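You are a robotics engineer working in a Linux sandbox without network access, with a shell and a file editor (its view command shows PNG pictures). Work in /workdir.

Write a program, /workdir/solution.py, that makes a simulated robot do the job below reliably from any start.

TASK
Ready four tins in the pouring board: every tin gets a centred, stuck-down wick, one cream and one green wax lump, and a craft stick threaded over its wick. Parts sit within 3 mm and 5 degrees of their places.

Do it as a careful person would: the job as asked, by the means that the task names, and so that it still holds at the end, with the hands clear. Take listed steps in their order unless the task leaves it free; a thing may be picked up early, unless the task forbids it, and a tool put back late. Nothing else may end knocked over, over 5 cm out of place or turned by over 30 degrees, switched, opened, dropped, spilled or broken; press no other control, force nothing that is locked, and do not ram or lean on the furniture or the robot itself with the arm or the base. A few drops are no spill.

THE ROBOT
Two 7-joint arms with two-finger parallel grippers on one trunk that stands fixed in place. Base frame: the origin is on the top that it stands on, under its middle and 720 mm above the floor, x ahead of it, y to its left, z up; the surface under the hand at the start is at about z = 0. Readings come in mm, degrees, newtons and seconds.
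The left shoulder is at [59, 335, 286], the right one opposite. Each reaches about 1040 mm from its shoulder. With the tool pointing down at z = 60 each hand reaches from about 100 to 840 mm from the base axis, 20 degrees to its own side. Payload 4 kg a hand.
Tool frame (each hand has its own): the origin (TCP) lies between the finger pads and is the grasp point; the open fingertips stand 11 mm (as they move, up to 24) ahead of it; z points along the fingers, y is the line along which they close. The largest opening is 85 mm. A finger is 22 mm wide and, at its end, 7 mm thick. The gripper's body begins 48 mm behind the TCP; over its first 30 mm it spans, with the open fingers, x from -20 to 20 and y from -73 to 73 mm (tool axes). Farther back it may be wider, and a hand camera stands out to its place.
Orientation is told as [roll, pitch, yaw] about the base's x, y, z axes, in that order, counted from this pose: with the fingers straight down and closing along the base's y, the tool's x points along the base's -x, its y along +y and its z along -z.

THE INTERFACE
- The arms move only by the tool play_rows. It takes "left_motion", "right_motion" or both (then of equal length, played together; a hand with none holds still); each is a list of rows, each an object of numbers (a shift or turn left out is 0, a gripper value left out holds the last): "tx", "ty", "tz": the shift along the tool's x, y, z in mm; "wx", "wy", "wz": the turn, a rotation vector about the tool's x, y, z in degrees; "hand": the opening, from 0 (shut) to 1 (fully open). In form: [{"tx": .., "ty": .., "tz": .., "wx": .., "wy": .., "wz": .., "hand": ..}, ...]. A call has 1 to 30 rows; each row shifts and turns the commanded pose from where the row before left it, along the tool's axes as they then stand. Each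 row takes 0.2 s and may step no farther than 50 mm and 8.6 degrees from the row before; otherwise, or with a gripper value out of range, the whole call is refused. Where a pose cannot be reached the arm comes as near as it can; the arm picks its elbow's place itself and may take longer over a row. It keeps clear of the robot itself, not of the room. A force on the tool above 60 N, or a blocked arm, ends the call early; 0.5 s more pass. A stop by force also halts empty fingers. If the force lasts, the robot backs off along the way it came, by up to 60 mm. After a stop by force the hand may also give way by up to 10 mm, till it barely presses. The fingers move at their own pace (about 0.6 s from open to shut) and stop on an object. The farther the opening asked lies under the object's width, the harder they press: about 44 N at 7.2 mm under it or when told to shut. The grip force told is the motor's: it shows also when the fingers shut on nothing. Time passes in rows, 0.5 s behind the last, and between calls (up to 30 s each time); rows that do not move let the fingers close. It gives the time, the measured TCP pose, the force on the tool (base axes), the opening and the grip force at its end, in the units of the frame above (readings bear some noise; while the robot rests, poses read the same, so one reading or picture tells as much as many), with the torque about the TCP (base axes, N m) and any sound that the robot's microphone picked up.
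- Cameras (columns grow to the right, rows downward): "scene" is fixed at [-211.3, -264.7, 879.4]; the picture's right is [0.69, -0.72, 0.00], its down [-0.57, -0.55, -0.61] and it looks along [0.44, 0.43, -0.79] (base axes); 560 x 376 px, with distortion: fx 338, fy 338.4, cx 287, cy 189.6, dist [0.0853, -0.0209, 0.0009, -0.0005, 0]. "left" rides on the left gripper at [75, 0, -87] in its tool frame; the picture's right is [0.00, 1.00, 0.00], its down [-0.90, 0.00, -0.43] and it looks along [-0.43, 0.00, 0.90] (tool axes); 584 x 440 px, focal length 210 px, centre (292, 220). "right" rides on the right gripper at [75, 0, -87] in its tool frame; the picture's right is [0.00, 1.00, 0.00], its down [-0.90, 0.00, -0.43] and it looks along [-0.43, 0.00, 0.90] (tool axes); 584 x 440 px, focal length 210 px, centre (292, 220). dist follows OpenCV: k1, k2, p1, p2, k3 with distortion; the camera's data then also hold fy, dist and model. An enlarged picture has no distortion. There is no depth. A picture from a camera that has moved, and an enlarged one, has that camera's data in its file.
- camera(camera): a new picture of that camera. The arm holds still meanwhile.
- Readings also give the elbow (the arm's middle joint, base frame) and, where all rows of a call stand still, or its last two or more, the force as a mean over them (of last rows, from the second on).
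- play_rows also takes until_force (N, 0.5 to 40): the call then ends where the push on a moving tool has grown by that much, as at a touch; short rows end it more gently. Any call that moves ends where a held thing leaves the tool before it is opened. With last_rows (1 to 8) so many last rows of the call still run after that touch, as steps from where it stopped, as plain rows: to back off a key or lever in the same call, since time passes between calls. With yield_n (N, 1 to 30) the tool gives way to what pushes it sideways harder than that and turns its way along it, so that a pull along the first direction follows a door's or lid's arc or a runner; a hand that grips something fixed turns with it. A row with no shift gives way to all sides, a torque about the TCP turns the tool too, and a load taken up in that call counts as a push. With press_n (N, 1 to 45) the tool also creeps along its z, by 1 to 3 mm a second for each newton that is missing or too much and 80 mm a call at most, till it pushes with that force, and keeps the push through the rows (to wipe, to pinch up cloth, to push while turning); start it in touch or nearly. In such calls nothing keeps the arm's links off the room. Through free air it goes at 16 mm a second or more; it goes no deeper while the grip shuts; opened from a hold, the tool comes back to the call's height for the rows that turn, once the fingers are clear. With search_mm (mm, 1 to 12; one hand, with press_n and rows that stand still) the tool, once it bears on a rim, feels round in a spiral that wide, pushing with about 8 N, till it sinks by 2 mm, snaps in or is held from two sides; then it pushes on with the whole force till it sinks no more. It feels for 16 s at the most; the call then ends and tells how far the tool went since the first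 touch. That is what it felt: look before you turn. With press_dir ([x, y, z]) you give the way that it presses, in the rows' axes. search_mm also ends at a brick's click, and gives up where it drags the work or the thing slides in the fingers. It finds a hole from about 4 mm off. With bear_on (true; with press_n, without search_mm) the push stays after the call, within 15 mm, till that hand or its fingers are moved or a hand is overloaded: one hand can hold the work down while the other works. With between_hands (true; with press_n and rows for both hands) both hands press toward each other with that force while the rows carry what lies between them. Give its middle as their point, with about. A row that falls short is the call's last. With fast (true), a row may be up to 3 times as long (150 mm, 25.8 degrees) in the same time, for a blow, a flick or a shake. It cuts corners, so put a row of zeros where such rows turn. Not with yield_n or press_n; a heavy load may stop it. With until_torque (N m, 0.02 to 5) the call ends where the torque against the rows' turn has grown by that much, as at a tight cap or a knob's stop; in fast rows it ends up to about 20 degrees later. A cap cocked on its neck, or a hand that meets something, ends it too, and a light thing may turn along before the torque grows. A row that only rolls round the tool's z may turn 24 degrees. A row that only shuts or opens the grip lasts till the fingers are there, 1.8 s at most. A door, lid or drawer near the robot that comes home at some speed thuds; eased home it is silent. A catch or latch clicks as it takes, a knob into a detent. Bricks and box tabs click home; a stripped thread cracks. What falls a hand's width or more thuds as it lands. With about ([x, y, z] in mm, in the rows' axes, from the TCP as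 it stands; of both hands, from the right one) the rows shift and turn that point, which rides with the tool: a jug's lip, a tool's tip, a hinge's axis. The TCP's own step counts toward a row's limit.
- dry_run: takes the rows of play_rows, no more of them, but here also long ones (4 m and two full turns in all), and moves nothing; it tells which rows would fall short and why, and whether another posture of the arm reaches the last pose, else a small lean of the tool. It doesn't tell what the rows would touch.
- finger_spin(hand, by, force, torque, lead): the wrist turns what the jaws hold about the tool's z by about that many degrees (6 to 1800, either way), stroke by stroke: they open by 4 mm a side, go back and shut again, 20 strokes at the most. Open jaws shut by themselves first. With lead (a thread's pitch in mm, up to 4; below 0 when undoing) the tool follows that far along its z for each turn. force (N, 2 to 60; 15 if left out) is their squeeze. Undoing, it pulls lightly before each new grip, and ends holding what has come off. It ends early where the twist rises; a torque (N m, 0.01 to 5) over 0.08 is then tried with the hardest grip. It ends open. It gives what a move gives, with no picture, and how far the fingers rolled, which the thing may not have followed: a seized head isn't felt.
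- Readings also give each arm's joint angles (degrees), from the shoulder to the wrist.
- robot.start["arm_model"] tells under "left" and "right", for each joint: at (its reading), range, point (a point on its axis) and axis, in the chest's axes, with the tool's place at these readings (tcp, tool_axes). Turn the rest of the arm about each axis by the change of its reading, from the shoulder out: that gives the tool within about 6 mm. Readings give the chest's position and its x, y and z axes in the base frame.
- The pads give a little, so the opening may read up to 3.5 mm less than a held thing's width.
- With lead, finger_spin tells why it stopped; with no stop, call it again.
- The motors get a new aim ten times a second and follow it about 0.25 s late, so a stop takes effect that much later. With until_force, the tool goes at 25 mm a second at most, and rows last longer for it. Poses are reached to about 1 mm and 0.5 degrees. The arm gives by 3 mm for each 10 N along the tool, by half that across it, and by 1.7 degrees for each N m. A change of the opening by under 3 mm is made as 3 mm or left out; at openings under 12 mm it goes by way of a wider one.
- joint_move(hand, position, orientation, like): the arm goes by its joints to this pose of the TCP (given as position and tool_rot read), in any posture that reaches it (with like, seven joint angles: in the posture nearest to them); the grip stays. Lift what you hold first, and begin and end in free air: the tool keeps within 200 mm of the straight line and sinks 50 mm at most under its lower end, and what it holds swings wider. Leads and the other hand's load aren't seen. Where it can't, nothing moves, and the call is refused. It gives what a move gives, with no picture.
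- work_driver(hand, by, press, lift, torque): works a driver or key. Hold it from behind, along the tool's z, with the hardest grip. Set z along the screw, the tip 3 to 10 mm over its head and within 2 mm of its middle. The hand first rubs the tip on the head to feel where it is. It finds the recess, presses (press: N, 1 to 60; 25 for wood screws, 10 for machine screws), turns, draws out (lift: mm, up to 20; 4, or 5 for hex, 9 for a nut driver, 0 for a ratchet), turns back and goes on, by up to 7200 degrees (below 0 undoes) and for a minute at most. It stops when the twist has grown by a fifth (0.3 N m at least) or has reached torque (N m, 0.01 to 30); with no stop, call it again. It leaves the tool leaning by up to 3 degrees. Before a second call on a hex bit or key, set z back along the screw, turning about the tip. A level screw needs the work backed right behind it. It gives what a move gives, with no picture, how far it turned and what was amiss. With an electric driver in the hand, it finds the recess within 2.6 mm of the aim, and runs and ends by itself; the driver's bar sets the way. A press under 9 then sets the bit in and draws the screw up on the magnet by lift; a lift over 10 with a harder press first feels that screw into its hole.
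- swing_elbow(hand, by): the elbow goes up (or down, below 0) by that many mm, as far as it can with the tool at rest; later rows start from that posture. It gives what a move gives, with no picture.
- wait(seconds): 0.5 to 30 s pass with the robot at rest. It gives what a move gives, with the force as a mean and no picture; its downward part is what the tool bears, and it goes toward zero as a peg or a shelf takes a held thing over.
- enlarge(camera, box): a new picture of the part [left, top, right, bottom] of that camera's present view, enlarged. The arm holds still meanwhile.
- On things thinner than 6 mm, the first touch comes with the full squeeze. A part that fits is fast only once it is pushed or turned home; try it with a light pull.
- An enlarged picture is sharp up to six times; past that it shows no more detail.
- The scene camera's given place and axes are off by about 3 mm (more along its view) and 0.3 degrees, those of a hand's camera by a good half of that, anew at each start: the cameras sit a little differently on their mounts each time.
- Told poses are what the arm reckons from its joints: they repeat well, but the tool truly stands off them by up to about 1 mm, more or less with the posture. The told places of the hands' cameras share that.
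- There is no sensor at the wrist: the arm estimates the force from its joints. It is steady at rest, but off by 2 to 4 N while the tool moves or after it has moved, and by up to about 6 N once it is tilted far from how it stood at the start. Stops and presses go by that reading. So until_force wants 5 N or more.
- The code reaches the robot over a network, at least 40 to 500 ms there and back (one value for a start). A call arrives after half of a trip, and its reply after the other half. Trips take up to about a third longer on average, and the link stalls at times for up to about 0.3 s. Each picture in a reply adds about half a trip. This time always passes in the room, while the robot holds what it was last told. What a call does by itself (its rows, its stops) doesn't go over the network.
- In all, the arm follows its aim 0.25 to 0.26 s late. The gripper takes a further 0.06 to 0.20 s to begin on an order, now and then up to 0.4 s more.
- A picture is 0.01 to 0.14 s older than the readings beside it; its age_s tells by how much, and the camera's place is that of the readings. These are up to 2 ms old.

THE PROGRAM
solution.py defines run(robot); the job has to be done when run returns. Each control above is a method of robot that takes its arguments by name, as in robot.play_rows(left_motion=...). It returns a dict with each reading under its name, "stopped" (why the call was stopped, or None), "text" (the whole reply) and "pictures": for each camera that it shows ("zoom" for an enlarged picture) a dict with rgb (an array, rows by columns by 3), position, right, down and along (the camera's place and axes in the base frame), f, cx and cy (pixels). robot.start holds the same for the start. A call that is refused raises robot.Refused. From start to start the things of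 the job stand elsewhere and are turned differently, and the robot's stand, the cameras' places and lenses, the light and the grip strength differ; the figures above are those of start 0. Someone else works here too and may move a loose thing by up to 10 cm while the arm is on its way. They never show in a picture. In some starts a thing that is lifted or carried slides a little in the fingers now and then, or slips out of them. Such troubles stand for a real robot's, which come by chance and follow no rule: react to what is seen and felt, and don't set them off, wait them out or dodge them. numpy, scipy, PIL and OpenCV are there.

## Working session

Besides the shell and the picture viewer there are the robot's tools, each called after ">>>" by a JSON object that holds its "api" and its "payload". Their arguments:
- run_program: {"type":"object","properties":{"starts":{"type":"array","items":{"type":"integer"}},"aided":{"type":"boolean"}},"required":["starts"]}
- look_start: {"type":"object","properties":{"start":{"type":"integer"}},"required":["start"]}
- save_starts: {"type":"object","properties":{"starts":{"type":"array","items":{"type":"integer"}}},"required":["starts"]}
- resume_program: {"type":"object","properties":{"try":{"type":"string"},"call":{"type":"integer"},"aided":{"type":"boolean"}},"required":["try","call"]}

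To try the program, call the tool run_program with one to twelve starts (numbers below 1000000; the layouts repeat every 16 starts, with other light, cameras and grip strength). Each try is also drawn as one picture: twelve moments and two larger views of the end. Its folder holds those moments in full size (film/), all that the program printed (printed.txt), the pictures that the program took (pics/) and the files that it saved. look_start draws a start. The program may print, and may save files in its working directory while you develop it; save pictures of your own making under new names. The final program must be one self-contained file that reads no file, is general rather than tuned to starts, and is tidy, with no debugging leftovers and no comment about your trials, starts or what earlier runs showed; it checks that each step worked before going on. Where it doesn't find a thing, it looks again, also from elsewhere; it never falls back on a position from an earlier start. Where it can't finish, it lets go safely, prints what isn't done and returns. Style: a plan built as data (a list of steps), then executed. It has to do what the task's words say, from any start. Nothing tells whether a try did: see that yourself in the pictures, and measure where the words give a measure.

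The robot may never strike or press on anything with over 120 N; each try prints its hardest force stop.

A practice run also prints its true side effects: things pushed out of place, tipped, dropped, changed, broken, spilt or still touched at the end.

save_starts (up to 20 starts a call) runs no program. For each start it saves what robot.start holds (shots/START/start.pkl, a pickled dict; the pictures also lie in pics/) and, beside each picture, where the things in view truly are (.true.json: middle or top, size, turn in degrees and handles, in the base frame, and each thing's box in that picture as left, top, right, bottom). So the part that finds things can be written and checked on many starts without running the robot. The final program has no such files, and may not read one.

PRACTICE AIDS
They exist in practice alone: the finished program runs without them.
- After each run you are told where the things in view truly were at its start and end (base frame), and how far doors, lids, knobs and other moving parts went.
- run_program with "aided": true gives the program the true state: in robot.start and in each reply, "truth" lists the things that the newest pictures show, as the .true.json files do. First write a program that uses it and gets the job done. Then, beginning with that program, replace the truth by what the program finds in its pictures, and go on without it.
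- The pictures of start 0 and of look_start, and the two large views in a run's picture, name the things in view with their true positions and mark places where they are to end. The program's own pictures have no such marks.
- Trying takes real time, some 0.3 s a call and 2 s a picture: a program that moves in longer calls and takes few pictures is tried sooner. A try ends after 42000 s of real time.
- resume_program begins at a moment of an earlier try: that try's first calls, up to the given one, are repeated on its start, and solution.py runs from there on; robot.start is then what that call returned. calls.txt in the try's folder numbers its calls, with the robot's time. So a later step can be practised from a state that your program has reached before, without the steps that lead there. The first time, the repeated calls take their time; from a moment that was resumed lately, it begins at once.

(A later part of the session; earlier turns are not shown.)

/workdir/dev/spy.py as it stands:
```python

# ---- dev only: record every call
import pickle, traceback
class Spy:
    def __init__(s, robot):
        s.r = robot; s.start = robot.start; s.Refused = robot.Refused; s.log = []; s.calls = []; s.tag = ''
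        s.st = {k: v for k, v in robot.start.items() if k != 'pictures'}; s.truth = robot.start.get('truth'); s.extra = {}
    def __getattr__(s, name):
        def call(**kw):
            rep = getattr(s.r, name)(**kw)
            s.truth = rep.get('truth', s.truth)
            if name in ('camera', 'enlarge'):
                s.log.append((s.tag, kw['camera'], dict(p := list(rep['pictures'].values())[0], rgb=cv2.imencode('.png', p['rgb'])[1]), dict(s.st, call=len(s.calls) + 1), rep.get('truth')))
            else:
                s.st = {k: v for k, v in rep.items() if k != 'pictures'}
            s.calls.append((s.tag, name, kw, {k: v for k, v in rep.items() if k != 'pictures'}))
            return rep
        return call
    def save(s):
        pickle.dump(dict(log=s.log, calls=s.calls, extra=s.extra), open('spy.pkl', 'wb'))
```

```bash
cd /workdir; cat src/70_job.py | grep -v '#dev$' | tail -n +331
```

```text
            raise Hopeless("no arm reaches that recess")
        return options

    def choose(self, choices, opening):
        """The best transfer among choices, each a cost, an arm, a grip and a thing."""
        best = NO_TRANSFER
        for cost, arm, grip, thing in sorted(choices, key=lambda choice: choice[0]):
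            cost += (300 * (1 - thing.support) + 0.5 * apart(thing.pose, self.board.pose)
                     + 150 * self.tried[thing, arm, grip.tool.tobytes()])
            if cost < best.cost:
                approach = best_approach(arm, thing.upright, grip.tool,
                                         range(0, 360, thing.kind.period or 15), opening, [thing])
                best = cheaper(best, Transfer(cost + approach.cost, arm, thing, grip, opening, approach))
        return best

    def fetch(self, kind, slot):
        """Take a thing of a kind in a grip with which it can be put into a slot. Gives the grip."""
        if not self.room.loose(kind):
            self.search([kind])
        things = self.room.loose(kind)
        if not things:
            raise Hopeless(f"no {kind.name} was found")
        options, opening = self.options(HANDLING[kind], slot), HANDLING[kind].open_to
        free = [thing for thing in things if not thing.hemmed_in]
        transfer = direct = self.choose([(cost, arm, grip, thing) for cost, arm, grip in options
                                         for thing in free if thing.kind is kind and suits(grip, thing)], opening)
        if transfer is NO_TRANSFER:
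            transfer = self.choose([(grip.cost + 100 * arm.resting, arm, grip, thing) for arm in self.arms
                                    for thing in free for grip in HANDLING[thing.kind].makeshifts], opening)
        if transfer is NO_TRANSFER:
            transfer = self.choose([(grip.cost + 100 * arm.resting, arm, grip, thing) for arm in self.arms
                                    for thing in things if thing.kind.period in (90, 180)
                                    for grip in dragging_grips(thing.kind.height)], 0)
        if transfer is NO_TRANSFER:
            for thing in things:
                self.room.strike_off(thing)
            raise Trouble(f"no {kind.name} can be reached")
        self.tried[transfer.thing, transfer.arm, transfer.grip.tool.tobytes()] += 1
        self.calibrate(transfer.arm)
        around = self.close_in(transfer)
        if not transfer.opening:
            self.drag_clear(transfer, around)
            raise Moved(f"the {kind.name} was drawn clear for a better grip")
        if transfer.thing.kind is TIN and TIN.name in self.room.fallen:
            self.feel_into(transfer)
        self.pick_up(transfer)
        if transfer is not direct:
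            self.set_aside([arm for _, arm, _ in options])
            raise Moved(f"the {kind.name} was set down for a better grip")
        self.vacated.append(transfer.thing)
        return transfer.grip

    def take_back(self, thing):
        """Pick a thing up again that is not quite in its place. Gives the grip."""
        handling = HANDLING[thing.kind]
        cost, arm, grip = self.options(handling, thing.slot)[0]
        approach = self.way_in(arm, handling, thing.slot, grip)
        transfer = Transfer(cost, arm, thing, grip, handling.let_go + 1, approach)
        arm.grip(transfer.opening)
        arm.travel(approach.start, approach.posture)
        self.pick_up(transfer)
        return grip

    def come_over(self, arm, handling, slot, grip):
        """Bring a hand over a place, and measure the board on the way. Gives that place."""
        approach = self.way_in(arm, handling, slot, grip)
        if approach.posture is not None:
            self.look_into(arm, slot, approach.start)
            approach = self.way_in(arm, handling, slot, grip)
        if approach.posture is None:
            raise Trouble("the way to the recess is not clear")
        arm.travel(approach.start, approach.posture)
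        return self.place_of(handling, slot) @ pose(yaw=approach.turn)

    def find_board_again(self, distance):
        """Look at the board so that it lies across the picture. Tells whether it was seen."""
        middle, across = self.board.middle, (60, 90, 120, -60, -90, -120)
        camera = self.camera_over(middle, distance, heading(self.board.pose), across)
        return self.room.note_board(camera.take(), middle, 200)

    def look_into(self, arm, slot, tool):
        """Look straight down into a slot, and measure the board anew by that view."""
        mouth, level = (RIM, RECESS_FLOOR) if self.room.in_slot(slot) else (RECESS, 0)
        board, seat = self.board, pose(SLOTS[slot], 0, level)
        for distance in (300, 400, 470):
            self.look_down(arm, carry(board.pose, (SLOTS[slot], 0, TIN_FLOOR)), tool)
            view = arm.camera.close_up(carry(board.pose @ seat, mouth[0]), 30)
            by_edges, edge_support = fit(BOARD.parts, board.pose, [view], (4, 4, 3, 0, 0, 3), 7)
            guess = raised(by_edges, -by_edges[2, 3]) @ seat
            at, support = fit_level([mouth], guess, view, reach=10)
            if min(edge_support, support) > 0.5 and abs(inverse(guess) @ at)[1, 3] < 4:
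                self.room.move_board(board, at @ inverse(seat))
                return view
            self.find_board_again(distance)
        raise Trouble("the board is not where it was seen")

    def set_tin(self, at, slot):
        self.bring((raised(at, 32), 25))
        self.bring((raised(at, 12), 5), (raised(at, -4), 1.5), until_force=10)
        if self.height_over(at) > 13:
            raise Trouble("something lies in the recess")
        self.let_go(slot)

    @staticmethod
    def bear_down(arm, home):
        """Press hard towards a tool pose and ease off again. Gives how far the tool stayed over it."""
        above, short = arm.aim, 2.0
        for force in (30, 42, 48):
            aim = arm.bearing(raised(home, short), force)
            arm.move(*[(raised(home, 5), 4)] * (arm.aim is above), (aim, 3), *[(aim, 1)] * 3)
            short = (arm.tool - home)[2, 3]
            if arm.reading("contact_force")[2] > 43:
                break
        arm.move((raised(home, short + 1), 5), (above, 8))
        return short

    def press_tin(self, slot):
        """Push a tin home by its floor. If it jams, feel round its rim and push where that is high."""
        _, arm, grip = self.options(ON_FLOOR, slot)[0]
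        arm.grip(0)
        at = self.come_over(arm, ON_FLOOR, slot, grip)
        above = arm.aim
        arm.move((raised(at, 50) @ grip.tool, 25))
        if arm.touch(38, force=12, step=5):
            raise Trouble("the fingers do not pass into the tin")
        short = self.bear_down(arm, at @ grip.tool)
        arm.move((above, 20))
        jammed = short > 2.5
        for angle in (45, 225, 135, 315) if short > 0.8 else ():
            on_rim = at @ pose(yaw=angle) @ pose(27.6, 0, TIN_RIM - TIN_FLOOR, -angle) @ grip.tool
            arm.move((raised(on_rim, 30), 20), (raised(on_rim, 12), 10))
            arm.touch(20, force=7, step=2)
            if (arm.tool - on_rim)[2, 3] > short + 0.9:
                jammed = True
                self.bear_down(arm, on_rim)
            arm.move((raised(on_rim, 40), 12))
        if jammed:
            raise Trouble("the tin jammed")

    @staticmethod
    def press_wick(arm):
        """Press the gripped wick on the floor, and keep pressing till the fingers are off it."""
        if not arm.touch(13):
            raise Trouble("the wick's foot does not meet the floor")
        above, pressed = raised(arm.aim, 55), arm.bearing(arm.aim, 5)
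        arm.load_width = 0.0
        arm.move((pressed, 5), *[(pressed, 1)] * 5, (raised(pressed, -8), 2, HANDLING[WICK].let_go))
        return above

    def stick_wick(self, at, slot):
        arm = self.holder
        self.bring((raised(at, 5), 20))
        above = self.press_wick(arm)
        self.hand_over(slot).pose = at
        arm.move((raised(arm.aim, 16), 8), (above, 15))

    def lay_lump(self, at, slot):
        """Pass the tin's mouth nearer to its middle, then go out past the wick's foot and down."""
        middle = self.place_of(HANDLING[WICK], slot)
        outward = unit((at - middle)[:3, 3])
        entry = pose(*-3.2 * outward) @ at
        at = pose(*outward * (0.9 + 0.5 * outward @ (self.placed(WICK, slot).pose - middle)[:3, 3])) @ at
        self.bring((raised(entry, 70), 25), (raised(entry, 46), 12))
        if self.bring((raised(entry, 26), 5), (raised(at, 16), 4), (raised(at, 5), 5), until_force=7):
            raise Trouble("the lump does not pass into the tin")
        self.holder.touch(5.5)
        self.let_go(slot)

    def thread_stick(self, at, slot):
        """Lower a stick with its hole over the wick till it lies on the rim."""
        at[:2, 3] += 0.8 * (self.placed(WICK, slot).pose - at)[:2, 3]
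        for shift in ((0, 0), (0, 2), (0, -2), (2, 0), (-2, 0)):
            over = at @ pose(*shift)
            self.bring((raised(over, 34), 20))
            self.bring((raised(over, 26), 1), (raised(at, 0.5), 3), until_force=6)
            if self.height_over(at) < 6:
                return self.let_go(slot)
            self.bring((raised(over, 34), 5))
        raise Trouble("the wick does not pass through the hole")

    def secure_wick(self, slot):
        """Press a wick down once more, since the least touch of the stick can loosen it."""
        self.furnish(slot, STICK)
        _, arm, grip = self.options(OVER_STICK, slot)[0]
        arm.grip(OVER_STICK.let_go)
        at = self.come_over(arm, OVER_STICK, slot, grip)
        at[:2, 3] = self.placed(WICK, slot).pose[:2, 3]
        arm.move((raised(at, 14) @ grip.tool, 25))
        if arm.touch(14, force=9, step=5):
            raise Trouble("the fingers met the wick")
        arm.grip(0)
        if not arm.spans(OVER_STICK.width):
            raise Trouble("the fingers missed the wick")
        above = self.press_wick(arm)
        arm.move((raised(arm.aim, 16), 8), (above, 15))
        if not self.sits_well(arm, self.placed(STICK, slot)):
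            raise Trouble("the stick has shifted")

    def sits_well(self, arm, thing):
        """Look at a thing in its slot. Tells whether it is well within the tolerance."""
        kind, handling = thing.kind, HANDLING[thing.kind]
        view = self.look_into(arm, thing.slot, arm.aim)
        if kind is TIN:
            return True
        place, thing.support = self.place_of(handling, thing.slot), 0.0
        for x, y, yaw in itertools.product((0, -6, 6), (0, -7, 7), (0, -25, 25) if kind.period else [0]):
            at, support = fit_level(handling.marks, place @ pose(x, y, 0, yaw), view, 8 * bool(kind.period))
            if support > thing.support:
                thing.pose, thing.support = at, support
            if support > 0.75:
                break
        if thing.support < 0.45:
            self.room.strike_off(thing)
            raise Trouble(f"the {kind.name} is not seen in its place")
        return apart(place, thing.pose) < handling.within and abs(heading(inverse(place) @ thing.pose)) < 4

    def furnish(self, slot, kind):
        """Bring a thing into its place in a slot, unless it sits there already."""
        handling, thing = HANDLING[kind], self.placed(kind, slot)
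        if thing and self.sits_well(self.options(handling, slot)[0][1], thing):
            return
        grip = self.take_back(thing) if thing else self.fetch(kind, slot)
        arm = self.holder
        at = self.come_over(arm, handling, slot, grip)
        self.check_hold()
        {TIN: self.set_tin, WICK: self.stick_wick, CREAM: self.lay_lump, GREEN: self.lay_lump,
         STICK: self.thread_stick}[kind](at, slot)
        if not self.sits_well(arm, self.placed(kind, slot)):
            raise Trouble(f"the {kind.name} is off its place")

    def check_contents(self, slot):
        for kind in (WICK, CREAM, GREEN):
            self.furnish(slot, kind)

    def survey(self):
        if not self.overviews:
            self.map_room()
        self.search([BOARD, *KINDS])
        if self.room.lacks(BOARD):
            raise Hopeless("the board was not found")
        if not (self.find_board_again(300) or self.find_board_again(420)):
            self.room.strike_off(self.board)
            raise Moved("the board is not where it was seen")

    def clear_hands(self):
        """Lift the hands clear, and put down what one of them holds."""
        for arm in self.arms:
            if arm is not self.holder and arm.reading("finger_force") > 5:
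                arm.grip(min(WIDEST, arm.opening + 8))
            if arm.aim[2, 3] < 130:
                arm.move((raised(arm.aim, 135 - arm.aim[2, 3]), 12))
        if self.holder:
            self.set_aside(self.arms)

    def stand_back(self):
        for arm in self.arms:
            arm.retire()

    def perform(self, step):
        """Try a step till it works, or has failed too often. Tells whether it worked."""
        self.tried.clear()
        tries = 0
        while tries < TRIES:
            try:
                if self.troubled:
                    self.clear_hands()
                self.troubled = False
                step.action(self, *step.arguments)
                return True
            except (Trouble, ValueError) as trouble:
                print(f"{step.name}: {trouble}")
                self.troubled = True
                if isinstance(trouble, Dropped) and self.holder:
                    self.room.lose(self.held, self.holder.trail)
                    self.forget_held()
                tries += {Moved: 0.5, Hopeless: TRIES}.get(type(trouble), 1)
        return False
```

>>> {"api": "run_program", "payload": {"starts": [208,209,210,211,212,213,214,215]}}

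```text
start 208: the program ran to its end; ended at 1113 s after 716 calls; force stops 0; side effects: none; picture: runs/047_start208/film.png
truly, at the start (base frame, mm): pouring board middle [521.0, 112.0, 9.0], turned -15.0 degrees; small gold tin middle [133.0, 421.0, 20.0], turned -128.0 degrees; soy wax lump middle [375.0, 516.0, 15.0], turned -88.0 degrees; green wax lump middle [336.0, 650.0, 9.0], turned 132.0 degrees; drilled craft stick middle [431.0, -57.0, 15.0], turned -60.0 degrees; small gold tin middle [166.0, 244.0, 20.0], turned 22.0 degrees; soy wax lump middle [434.0, 355.0, 9.0], turned -87.0 degrees; drilled craft stick middle [455.0, -99.0, 15.0], turned -60.0 degrees; small gold tin middle [287.0, 152.0, 20.0], turned -23.0 degrees; soy wax lump middle [479.0, 350.0, 9.0], turned -80.0 degrees; drilled craft stick middle [479.0, -140.0, 15.0], turned -60.0 degrees; small gold tin middle [328.0, 254.0, 20.0], turned -51.0 degrees; soy wax lump middle [377.0, 387.0, 9.0], turned -105.0 degrees; green wax lump middle [244.0, 562.0, 11.0], turned -114.0 degrees; drilled craft stick middle [503.0, -182.0, 15.0], turned -60.0 degrees; tin batch leaflet middle [619.0, 517.0, 133.0], turned -90.0 degrees
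truly, at the end (base frame, mm): pouring board middle [520.0, 112.0, 9.0], turned -15.0 degrees; small gold tin middle [410.0, 142.0, 28.0], turned -158.0 degrees; sticky-footed wick middle [411.0, 141.0, 44.0], turned 42.0 degrees; soy wax lump middle [426.0, 138.0, 19.0], turned 165.0 degrees; small gold tin middle [483.0, 122.0, 28.0], turned -52.0 degrees; sticky-footed wick middle [484.0, 121.0, 44.0], turned 25.0 degrees; drilled craft stick middle [557.0, 102.0, 49.0], turned -15.0 degrees; small gold tin middle [557.0, 102.0, 28.0], turned -49.0 degrees; sticky-footed wick middle [557.0, 102.0, 45.0], turned 35.0 degrees; green wax lump middle [394.0, 146.0, 19.0], turned -15.0 degrees; drilled craft stick middle [484.0, 122.0, 49.0], turned -15.0 degrees; small gold tin middle [630.0, 83.0, 28.0], turned -6.0 degrees; green wax lump middle [467.0, 127.0, 19.0], turned 75.0 degrees; drilled craft stick middle [410.0, 142.0, 49.0], turned -15.0 degrees
tin 1, cream lump: the cream lump is off its place
tin 3, green lump: the green lump does not lie as it was seen
tin 3, green lump: the green lump was set down for a better grip
tin 4, green lump: the green lump was set down for a better grip
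All four tins are ready.

start 209: the program ran to its end; ended at 1072 s after 655 calls; force stops 0; side effects: none; picture: runs/047_start209/film.png
truly, at the start (base frame, mm): pouring board middle [393.0, 220.0, 9.0], turned -30.0 degrees; small gold tin middle [798.0, 403.0, 20.0], turned -14.0 degrees; sticky-footed wick middle [205.0, 208.0, 37.0], turned -72.0 degrees; soy wax lump middle [423.0, 455.0, 9.0], turned -88.0 degrees; green wax lump middle [600.0, 423.0, 9.0], turned -163.0 degrees; drilled craft stick middle [324.0, 70.0, 15.0], turned -129.0 degrees; small gold tin middle [612.0, 534.0, 20.0], turned -9.0 degrees; sticky-footed wick middle [161.0, 193.0, 37.0], turned -72.0 degrees; soy wax lump middle [587.0, 687.0, 9.0], turned -123.0 degrees; green wax lump middle [713.0, 527.0, 15.0], turned 174.0 degrees; drilled craft stick middle [294.0, 32.0, 15.0], turned -129.0 degrees; small gold tin middle [616.0, 307.0, 20.0], turned -87.0 degrees; sticky-footed wick middle [118.0, 179.0, 37.0], turned -72.0 degrees; soy wax lump middle [493.0, 536.0, 9.0], turned -170.0 degrees; green wax lump middle [766.0, 514.0, 15.0], turned -26.0 degrees; drilled craft stick middle [263.0, -5.0, 15.0], turned -129.0 degrees
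truly, at the end (base frame, mm): pouring board middle [394.0, 220.0, 9.0], turned -30.0 degrees; small gold tin middle [295.0, 278.0, 28.0], turned -164.0 degrees; soy wax lump middle [507.0, 154.0, 20.0], turned -30.0 degrees; green wax lump middle [478.0, 171.0, 20.0], turned 59.0 degrees; drilled craft stick middle [427.0, 201.0, 49.0], turned -30.0 degrees; small gold tin middle [361.0, 239.0, 28.0], turned -54.0 degrees; soy wax lump middle [310.0, 270.0, 20.0], turned 150.0 degrees; green wax lump middle [346.0, 248.0, 20.0], turned -120.0 degrees; drilled craft stick middle [493.0, 162.0, 49.0], turned -30.0 degrees; small gold tin middle [426.0, 201.0, 28.0], turned -147.0 degrees; sticky-footed wick middle [362.0, 239.0, 45.0], turned -90.0 degrees; soy wax lump middle [441.0, 193.0, 20.0], turned 150.0 degrees; green wax lump middle [281.0, 286.0, 20.0], turned 60.0 degrees; drilled craft stick middle [361.0, 239.0, 49.0], turned -30.0 degrees; small gold tin middle [492.0, 163.0, 28.0], turned -93.0 degrees; sticky-footed wick middle [295.0, 277.0, 45.0], turned -91.0 degrees
tin 3, cream lump: the cream lump is off its place
tin 4, cream lump: the cream lump is off its place
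tin 4, green lump: the green lump was set down for a better grip
All four tins are ready.

start 210: the program ran to its end; ended at 1385 s after 833 calls; force stops 1, the hardest at 61 N; side effects: none; picture: runs/047_start210/film.png
truly, at the start (base frame, mm): pouring board middle [272.0, 374.0, 9.0], turned 48.0 degrees; small gold tin middle [433.0, 253.0, 20.0], turned -30.0 degrees; sticky-footed wick middle [260.0, 180.0, 37.0], turned -51.0 degrees; soy wax lump middle [684.0, 698.0, 9.0], turned 23.0 degrees; green wax lump middle [355.0, 330.0, 9.0], turned -104.0 degrees; drilled craft stick middle [390.0, 50.0, 15.0], turned -136.0 degrees; small gold tin middle [584.0, 748.0, 20.0], turned -122.0 degrees; sticky-footed wick middle [224.0, 151.0, 37.0], turned -51.0 degrees; soy wax lump middle [606.0, 453.0, 9.0], turned 139.0 degrees; green wax lump middle [584.0, 581.0, 9.0], turned -132.0 degrees; drilled craft stick middle [355.0, 17.0, 15.0], turned -136.0 degrees; small gold tin middle [412.0, 140.0, 20.0], turned -169.0 degrees; sticky-footed wick middle [188.0, 122.0, 37.0], turned -51.0 degrees; soy wax lump middle [516.0, 461.0, 9.0], turned 77.0 degrees; green wax lump middle [702.0, 358.0, 9.0], turned 99.0 degrees; drilled craft stick middle [321.0, -16.0, 15.0], turned -136.0 degrees
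truly, at the end (base frame, mm): pouring board middle [271.0, 375.0, 9.0], turned 48.0 degrees; small gold tin middle [195.0, 290.0, 28.0], turned 49.0 degrees; sticky-footed wick middle [246.0, 347.0, 45.0], turned -109.0 degrees; soy wax lump middle [285.0, 391.0, 20.0], turned -132.0 degrees; drilled craft stick middle [196.0, 290.0, 49.0], turned 48.0 degrees; small gold tin middle [347.0, 460.0, 28.0], turned -60.0 degrees; sticky-footed wick middle [195.0, 290.0, 45.0], turned 27.0 degrees; drilled craft stick middle [246.0, 346.0, 49.0], turned -132.0 degrees; small gold tin middle [246.0, 346.0, 28.0], turned -120.0 degrees; sticky-footed wick middle [297.0, 405.0, 44.0], turned -20.0 degrees; soy wax lump middle [184.0, 277.0, 20.0], turned -132.0 degrees; green wax lump middle [308.0, 417.0, 19.0], turned -132.0 degrees; drilled craft stick middle [298.0, 404.0, 49.0], turned -132.0 degrees; small gold tin middle [297.0, 404.0, 28.0], turned 36.0 degrees; sticky-footed wick middle [347.0, 460.0, 45.0], turned 100.0 degrees; soy wax lump middle [336.0, 448.0, 20.0], turned 49.0 degrees
tin 1, pressed home: the right arm was stopped: stopped in row 5 (right hand): the force on the tool passed its limit at 61 N (the readings are from after the stop); the commanded pose is now the measured one
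tin 2, pressed home: the tin jammed
tin 1, wick: it slipped out of the fingers
tin 1, cream lump: the cream lump was set down for a better grip
tin 2, cream lump: the cream lump was set down for a better grip
tin 4, cream lump: the cream lump was set down for a better grip
tin 2, green lump: the green lump was set down for a better grip
All four tins are ready.

start 211: the program ran to its end; ended at 1209 s after 703 calls; force stops 0; side effects: none; picture: runs/047_start211/film.png
truly, at the start (base frame, mm): pouring board middle [254.0, 109.0, 9.0], turned 174.0 degrees; small gold tin middle [30.0, 541.0, 20.0], turned -79.0 degrees; sticky-footed wick middle [139.0, 0.0, 37.0], turned 14.0 degrees; soy wax lump middle [466.0, 509.0, 9.0], turned 116.0 degrees; green wax lump middle [434.0, 345.0, 9.0], turned -66.0 degrees; drilled craft stick middle [372.0, -20.0, 15.0], turned -115.0 degrees; small gold tin middle [371.0, 277.0, 20.0], turned -82.0 degrees; sticky-footed wick middle [151.0, -45.0, 37.0], turned 14.0 degrees; soy wax lump middle [211.0, 571.0, 15.0], turned -31.0 degrees; green wax lump middle [286.0, 296.0, 9.0], turned -4.0 degrees; drilled craft stick middle [352.0, -63.0, 15.0], turned -115.0 degrees; small gold tin middle [376.0, 419.0, 20.0], turned -18.0 degrees; sticky-footed wick middle [162.0, -89.0, 37.0], turned 14.0 degrees; soy wax lump middle [474.0, 277.0, 9.0], turned -70.0 degrees; drilled craft stick middle [332.0, -107.0, 15.0], turned -115.0 degrees; small gold tin middle [400.0, 712.0, 20.0], turned -26.0 degrees
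truly, at the end (base frame, mm): pouring board middle [253.0, 110.0, 9.0], turned 174.0 degrees; small gold tin middle [140.0, 122.0, 28.0], turned 169.0 degrees; sticky-footed wick middle [140.0, 122.0, 44.0], turned -14.0 degrees; small gold tin middle [366.0, 97.0, 28.0], turned -133.0 degrees; soy wax lump middle [157.0, 121.0, 19.0], turned 174.0 degrees; drilled craft stick middle [290.0, 105.0, 49.0], turned 174.0 degrees; small gold tin middle [291.0, 105.0, 28.0], turned -70.0 degrees; green wax lump middle [123.0, 124.0, 19.0], turned 84.0 degrees; drilled craft stick middle [214.0, 114.0, 49.0], turned -6.0 degrees; small gold tin middle [215.0, 114.0, 28.0], turned -108.0 degrees; sticky-footed wick middle [215.0, 114.0, 44.0], turned 38.0 degrees; soy wax lump middle [232.0, 112.0, 19.0], turned -97.0 degrees; green wax lump middle [198.0, 116.0, 19.0], turned 84.0 degrees; drilled craft stick middle [140.0, 123.0, 49.0], turned -6.0 degrees
tin 4, set in: the tin does not lie as it was seen
tin 4, set in: the tin is not where it was seen
tin 4, cream lump: the cream lump was set down for a better grip
tin 4, green lump: the green lump was set down for a better grip
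All four tins are ready.

start 212: the program ran to its end; ended at 1008 s after 660 calls; force stops 0; side effects: none; picture: runs/047_start212/film.png
truly, at the start (base frame, mm): pouring board middle [268.0, 118.0, 9.0], turned 30.0 degrees; sticky-footed wick middle [240.0, -114.0, 37.0], turned 5.0 degrees; soy wax lump middle [501.0, 192.0, 9.0], turned 107.0 degrees; green wax lump middle [303.0, 642.0, 9.0], turned -104.0 degrees; drilled craft stick middle [469.0, -144.0, 15.0], turned -119.0 degrees; small gold tin middle [461.0, 376.0, 20.0], turned 91.0 degrees; sticky-footed wick middle [244.0, -159.0, 37.0], turned 5.0 degrees; green wax lump middle [458.0, 446.0, 9.0], turned -68.0 degrees; drilled craft stick middle [445.0, -186.0, 15.0], turned -119.0 degrees; small gold tin middle [271.0, 369.0, 20.0], turned 113.0 degrees; sticky-footed wick middle [247.0, -205.0, 37.0], turned 5.0 degrees; soy wax lump middle [376.0, 551.0, 15.0], turned -92.0 degrees; green wax lump middle [450.0, 311.0, 9.0], turned 58.0 degrees; drilled craft stick middle [422.0, -228.0, 15.0], turned -119.0 degrees; small gold tin middle [427.0, 622.0, 20.0], turned -131.0 degrees; sticky-footed wick middle [251.0, -251.0, 37.0], turned 5.0 degrees
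truly, at the end (base frame, mm): pouring board middle [269.0, 118.0, 9.0], turned 29.0 degrees; small gold tin middle [369.0, 174.0, 28.0], turned 56.0 degrees; sticky-footed wick middle [170.0, 62.0, 44.0], turned 33.0 degrees; green wax lump middle [318.0, 145.0, 19.0], turned 119.0 degrees; drilled craft stick middle [170.0, 62.0, 49.0], turned -151.0 degrees; small gold tin middle [170.0, 63.0, 28.0], turned 0.0 degrees; soy wax lump middle [354.0, 166.0, 20.0], turned 119.0 degrees; drilled craft stick middle [236.0, 100.0, 49.0], turned -151.0 degrees; small gold tin middle [236.0, 100.0, 28.0], turned 143.0 degrees; sticky-footed wick middle [303.0, 136.0, 44.0], turned 3.0 degrees; drilled craft stick middle [303.0, 136.0, 49.0], turned -151.0 degrees; small gold tin middle [303.0, 137.0, 28.0], turned 64.0 degrees; sticky-footed wick middle [370.0, 173.0, 45.0], turned 35.0 degrees; green wax lump middle [384.0, 182.0, 20.0], turned 30.0 degrees; drilled craft stick middle [369.0, 174.0, 49.0], turned -151.0 degrees
tin 4, cream lump: something stands too near the cream lump
tin 4, green lump: the green lump was set down for a better grip
All four tins are ready.

start 213: the program ran to its end; ended at 1207 s after 691 calls; force stops 0; side effects: none; picture: runs/047_start213/film.png
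truly, at the start (base frame, mm): pouring board middle [456.0, 387.0, 9.0], turned 31.0 degrees; small gold tin middle [471.0, 594.0, 20.0], turned -48.0 degrees; sticky-footed wick middle [235.0, 251.0, 37.0], turned -17.0 degrees; soy wax lump middle [798.0, 645.0, 15.0], turned -51.0 degrees; green wax lump middle [803.0, 564.0, 15.0], turned -123.0 degrees; drilled craft stick middle [439.0, 107.0, 15.0], turned -138.0 degrees; small gold tin middle [627.0, 532.0, 20.0], turned -112.0 degrees; sticky-footed wick middle [221.0, 207.0, 37.0], turned -17.0 degrees; soy wax lump middle [692.0, 321.0, 9.0], turned -59.0 degrees; green wax lump middle [575.0, 598.0, 9.0], turned -115.0 degrees; drilled craft stick middle [403.0, 75.0, 15.0], turned -138.0 degrees; small gold tin middle [749.0, 524.0, 20.0], turned -33.0 degrees; sticky-footed wick middle [208.0, 163.0, 37.0], turned -17.0 degrees; soy wax lump middle [941.0, 660.0, 9.0], turned 117.0 degrees; green wax lump middle [681.0, 444.0, 9.0], turned 75.0 degrees; drilled craft stick middle [367.0, 43.0, 15.0], turned -138.0 degrees
truly, at the end (base frame, mm): pouring board middle [457.0, 387.0, 9.0], turned 31.0 degrees; small gold tin middle [359.0, 329.0, 28.0], turned -123.0 degrees; sticky-footed wick middle [424.0, 367.0, 44.0], turned 28.0 degrees; green wax lump middle [569.0, 455.0, 20.0], turned -149.0 degrees; drilled craft stick middle [360.0, 329.0, 49.0], turned -149.0 degrees; small gold tin middle [424.0, 368.0, 28.0], turned -111.0 degrees; sticky-footed wick middle [555.0, 445.0, 45.0], turned -55.0 degrees; green wax lump middle [438.0, 377.0, 19.0], turned -149.0 degrees; drilled craft stick middle [424.0, 368.0, 49.0], turned -149.0 degrees; small gold tin middle [489.0, 407.0, 28.0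], turned -32.0 degrees; sticky-footed wick middle [490.0, 407.0, 44.0], turned -3.0 degrees; soy wax lump middle [540.0, 437.0, 20.0], turned -59.0 degrees; green wax lump middle [374.0, 338.0, 20.0], turned -149.0 degrees; drilled craft stick middle [489.0, 406.0, 49.0], turned -149.0 degrees; small gold tin middle [555.0, 446.0, 28.0], turned -46.0 degrees; sticky-footed wick middle [360.0, 329.0, 45.0], turned -1.0 degrees
tin 3, cream lump: the cream lump was set down for a better grip
tin 4, cream lump: the cream lump was set down for a better grip
tin 4, green lump: the green lump was set down for a better grip
All four tins are ready.

start 214: the program ran to its end; ended at 1307 s after 799 calls; force stops 0; side effects: none; picture: runs/047_start214/film.png
truly, at the start (base frame, mm): pouring board middle [270.0, 11.0, 9.0], turned -79.0 degrees; small gold tin middle [351.0, 556.0, 20.0], turned -33.0 degrees; soy wax lump middle [160.0, 120.0, 9.0], turned 53.0 degrees; green wax lump middle [168.0, 382.0, 9.0], turned 41.0 degrees; drilled craft stick middle [357.0, -262.0, 15.0], turned -53.0 degrees; small gold tin middle [543.0, -42.0, 20.0], turned -69.0 degrees; soy wax lump middle [441.0, -7.0, 9.0], turned -113.0 degrees; green wax lump middle [249.0, 298.0, 9.0], turned -172.0 degrees; drilled craft stick middle [386.0, -301.0, 15.0], turned -53.0 degrees; small gold tin middle [375.0, 284.0, 20.0], turned 117.0 degrees; sticky-footed wick middle [215.0, -312.0, 37.0], turned 29.0 degrees; soy wax lump middle [488.0, 370.0, 9.0], turned 19.0 degrees; green wax lump middle [286.0, 356.0, 15.0], turned 175.0 degrees; drilled craft stick middle [415.0, -339.0, 15.0], turned -53.0 degrees; small gold tin middle [571.0, 60.0, 20.0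], turned 164.0 degrees; sticky-footed wick middle [237.0, -352.0, 37.0], turned 29.0 degrees
truly, at the end (base frame, mm): pouring board middle [270.0, 9.0, 9.0], turned -79.0 degrees; small gold tin middle [248.0, 121.0, 28.0], turned 110.0 degrees; sticky-footed wick middle [292.0, -104.0, 44.0], turned 49.0 degrees; green wax lump middle [245.0, 137.0, 20.0], turned -168.0 degrees; drilled craft stick middle [292.0, -104.0, 49.0], turned -79.0 degrees; small gold tin middle [292.0, -103.0, 28.0], turned -118.0 degrees; green wax lump middle [290.0, -86.0, 19.0], turned -78.0 degrees; drilled craft stick middle [279.0, -30.0, 49.0], turned -79.0 degrees; small gold tin middle [263.0, 46.0, 28.0], turned 23.0 degrees; drilled craft stick middle [264.0, 45.0, 49.0], turned -79.0 degrees; small gold tin middle [278.0, -29.0, 28.0], turned 100.0 degrees; sticky-footed wick middle [249.0, 121.0, 45.0], turned -28.0 degrees; soy wax lump middle [252.0, 104.0, 20.0], turned -78.0 degrees; green wax lump middle [259.0, 63.0, 20.0], turned -78.0 degrees; drilled craft stick middle [249.0, 120.0, 49.0], turned 101.0 degrees
tin 4, set in: it slipped out of the fingers
tin 4, set in: the tin stands upside down
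tin 4, set in: the tin was set down for a better grip
tin 4, set in: the tin was set down for a better grip
tin 4, green lump: the green lump was set down for a better grip
All four tins are ready.

start 215: the program ran to its end; ended at 1001 s after 654 calls; force stops 0; side effects: none; picture: runs/047_start215/film.png
truly, at the start (base frame, mm): pouring board middle [514.0, 52.0, 9.0], turned -37.0 degrees; small gold tin middle [400.0, 418.0, 20.0], turned 170.0 degrees; sticky-footed wick middle [204.0, 274.0, 37.0], turned -59.0 degrees; soy wax lump middle [464.0, 347.0, 9.0], turned 37.0 degrees; green wax lump middle [699.0, 423.0, 9.0], turned -132.0 degrees; drilled craft stick middle [280.0, 135.0, 15.0], turned -140.0 degrees; small gold tin middle [657.0, 238.0, 20.0], turned -72.0 degrees; sticky-footed wick middle [164.0, 250.0, 37.0], turned -59.0 degrees; soy wax lump middle [687.0, 488.0, 9.0], turned 38.0 degrees; green wax lump middle [643.0, 433.0, 9.0], turned -175.0 degrees; drilled craft stick middle [243.0, 105.0, 15.0], turned -140.0 degrees; small gold tin middle [535.0, 363.0, 20.0], turned -139.0 degrees; sticky-footed wick middle [125.0, 226.0, 37.0], turned -59.0 degrees; soy wax lump middle [510.0, 479.0, 9.0], turned -49.0 degrees; green wax lump middle [529.0, 172.0, 9.0], turned -151.0 degrees; drilled craft stick middle [206.0, 74.0, 15.0], turned -140.0 degrees
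truly, at the end (base frame, mm): pouring board middle [514.0, 52.0, 9.0], turned -38.0 degrees; small gold tin middle [424.0, 121.0, 28.0], turned 163.0 degrees; green wax lump middle [471.0, 85.0, 19.0], turned -128.0 degrees; drilled craft stick middle [605.0, -18.0, 49.0], turned 142.0 degrees; small gold tin middle [604.0, -18.0, 28.0], turned -109.0 degrees; soy wax lump middle [438.0, 111.0, 20.0], turned -38.0 degrees; drilled craft stick middle [544.0, 29.0, 49.0], turned -37.0 degrees; small gold tin middle [544.0, 29.0, 28.0], turned 153.0 degrees; sticky-footed wick middle [485.0, 75.0, 44.0], turned 40.0 degrees; soy wax lump middle [498.0, 65.0, 19.0], turned -128.0 degrees; drilled craft stick middle [484.0, 75.0, 49.0], turned -37.0 degrees; small gold tin middle [484.0, 75.0, 28.0], turned 50.0 degrees; sticky-footed wick middle [423.0, 121.0, 45.0], turned 35.0 degrees; green wax lump middle [410.0, 132.0, 20.0], turned -38.0 degrees; drilled craft stick middle [424.0, 121.0, 49.0], turned -38.0 degrees
tin 3, set in: the tin does not lie as it was seen
All four tins are ready.
```

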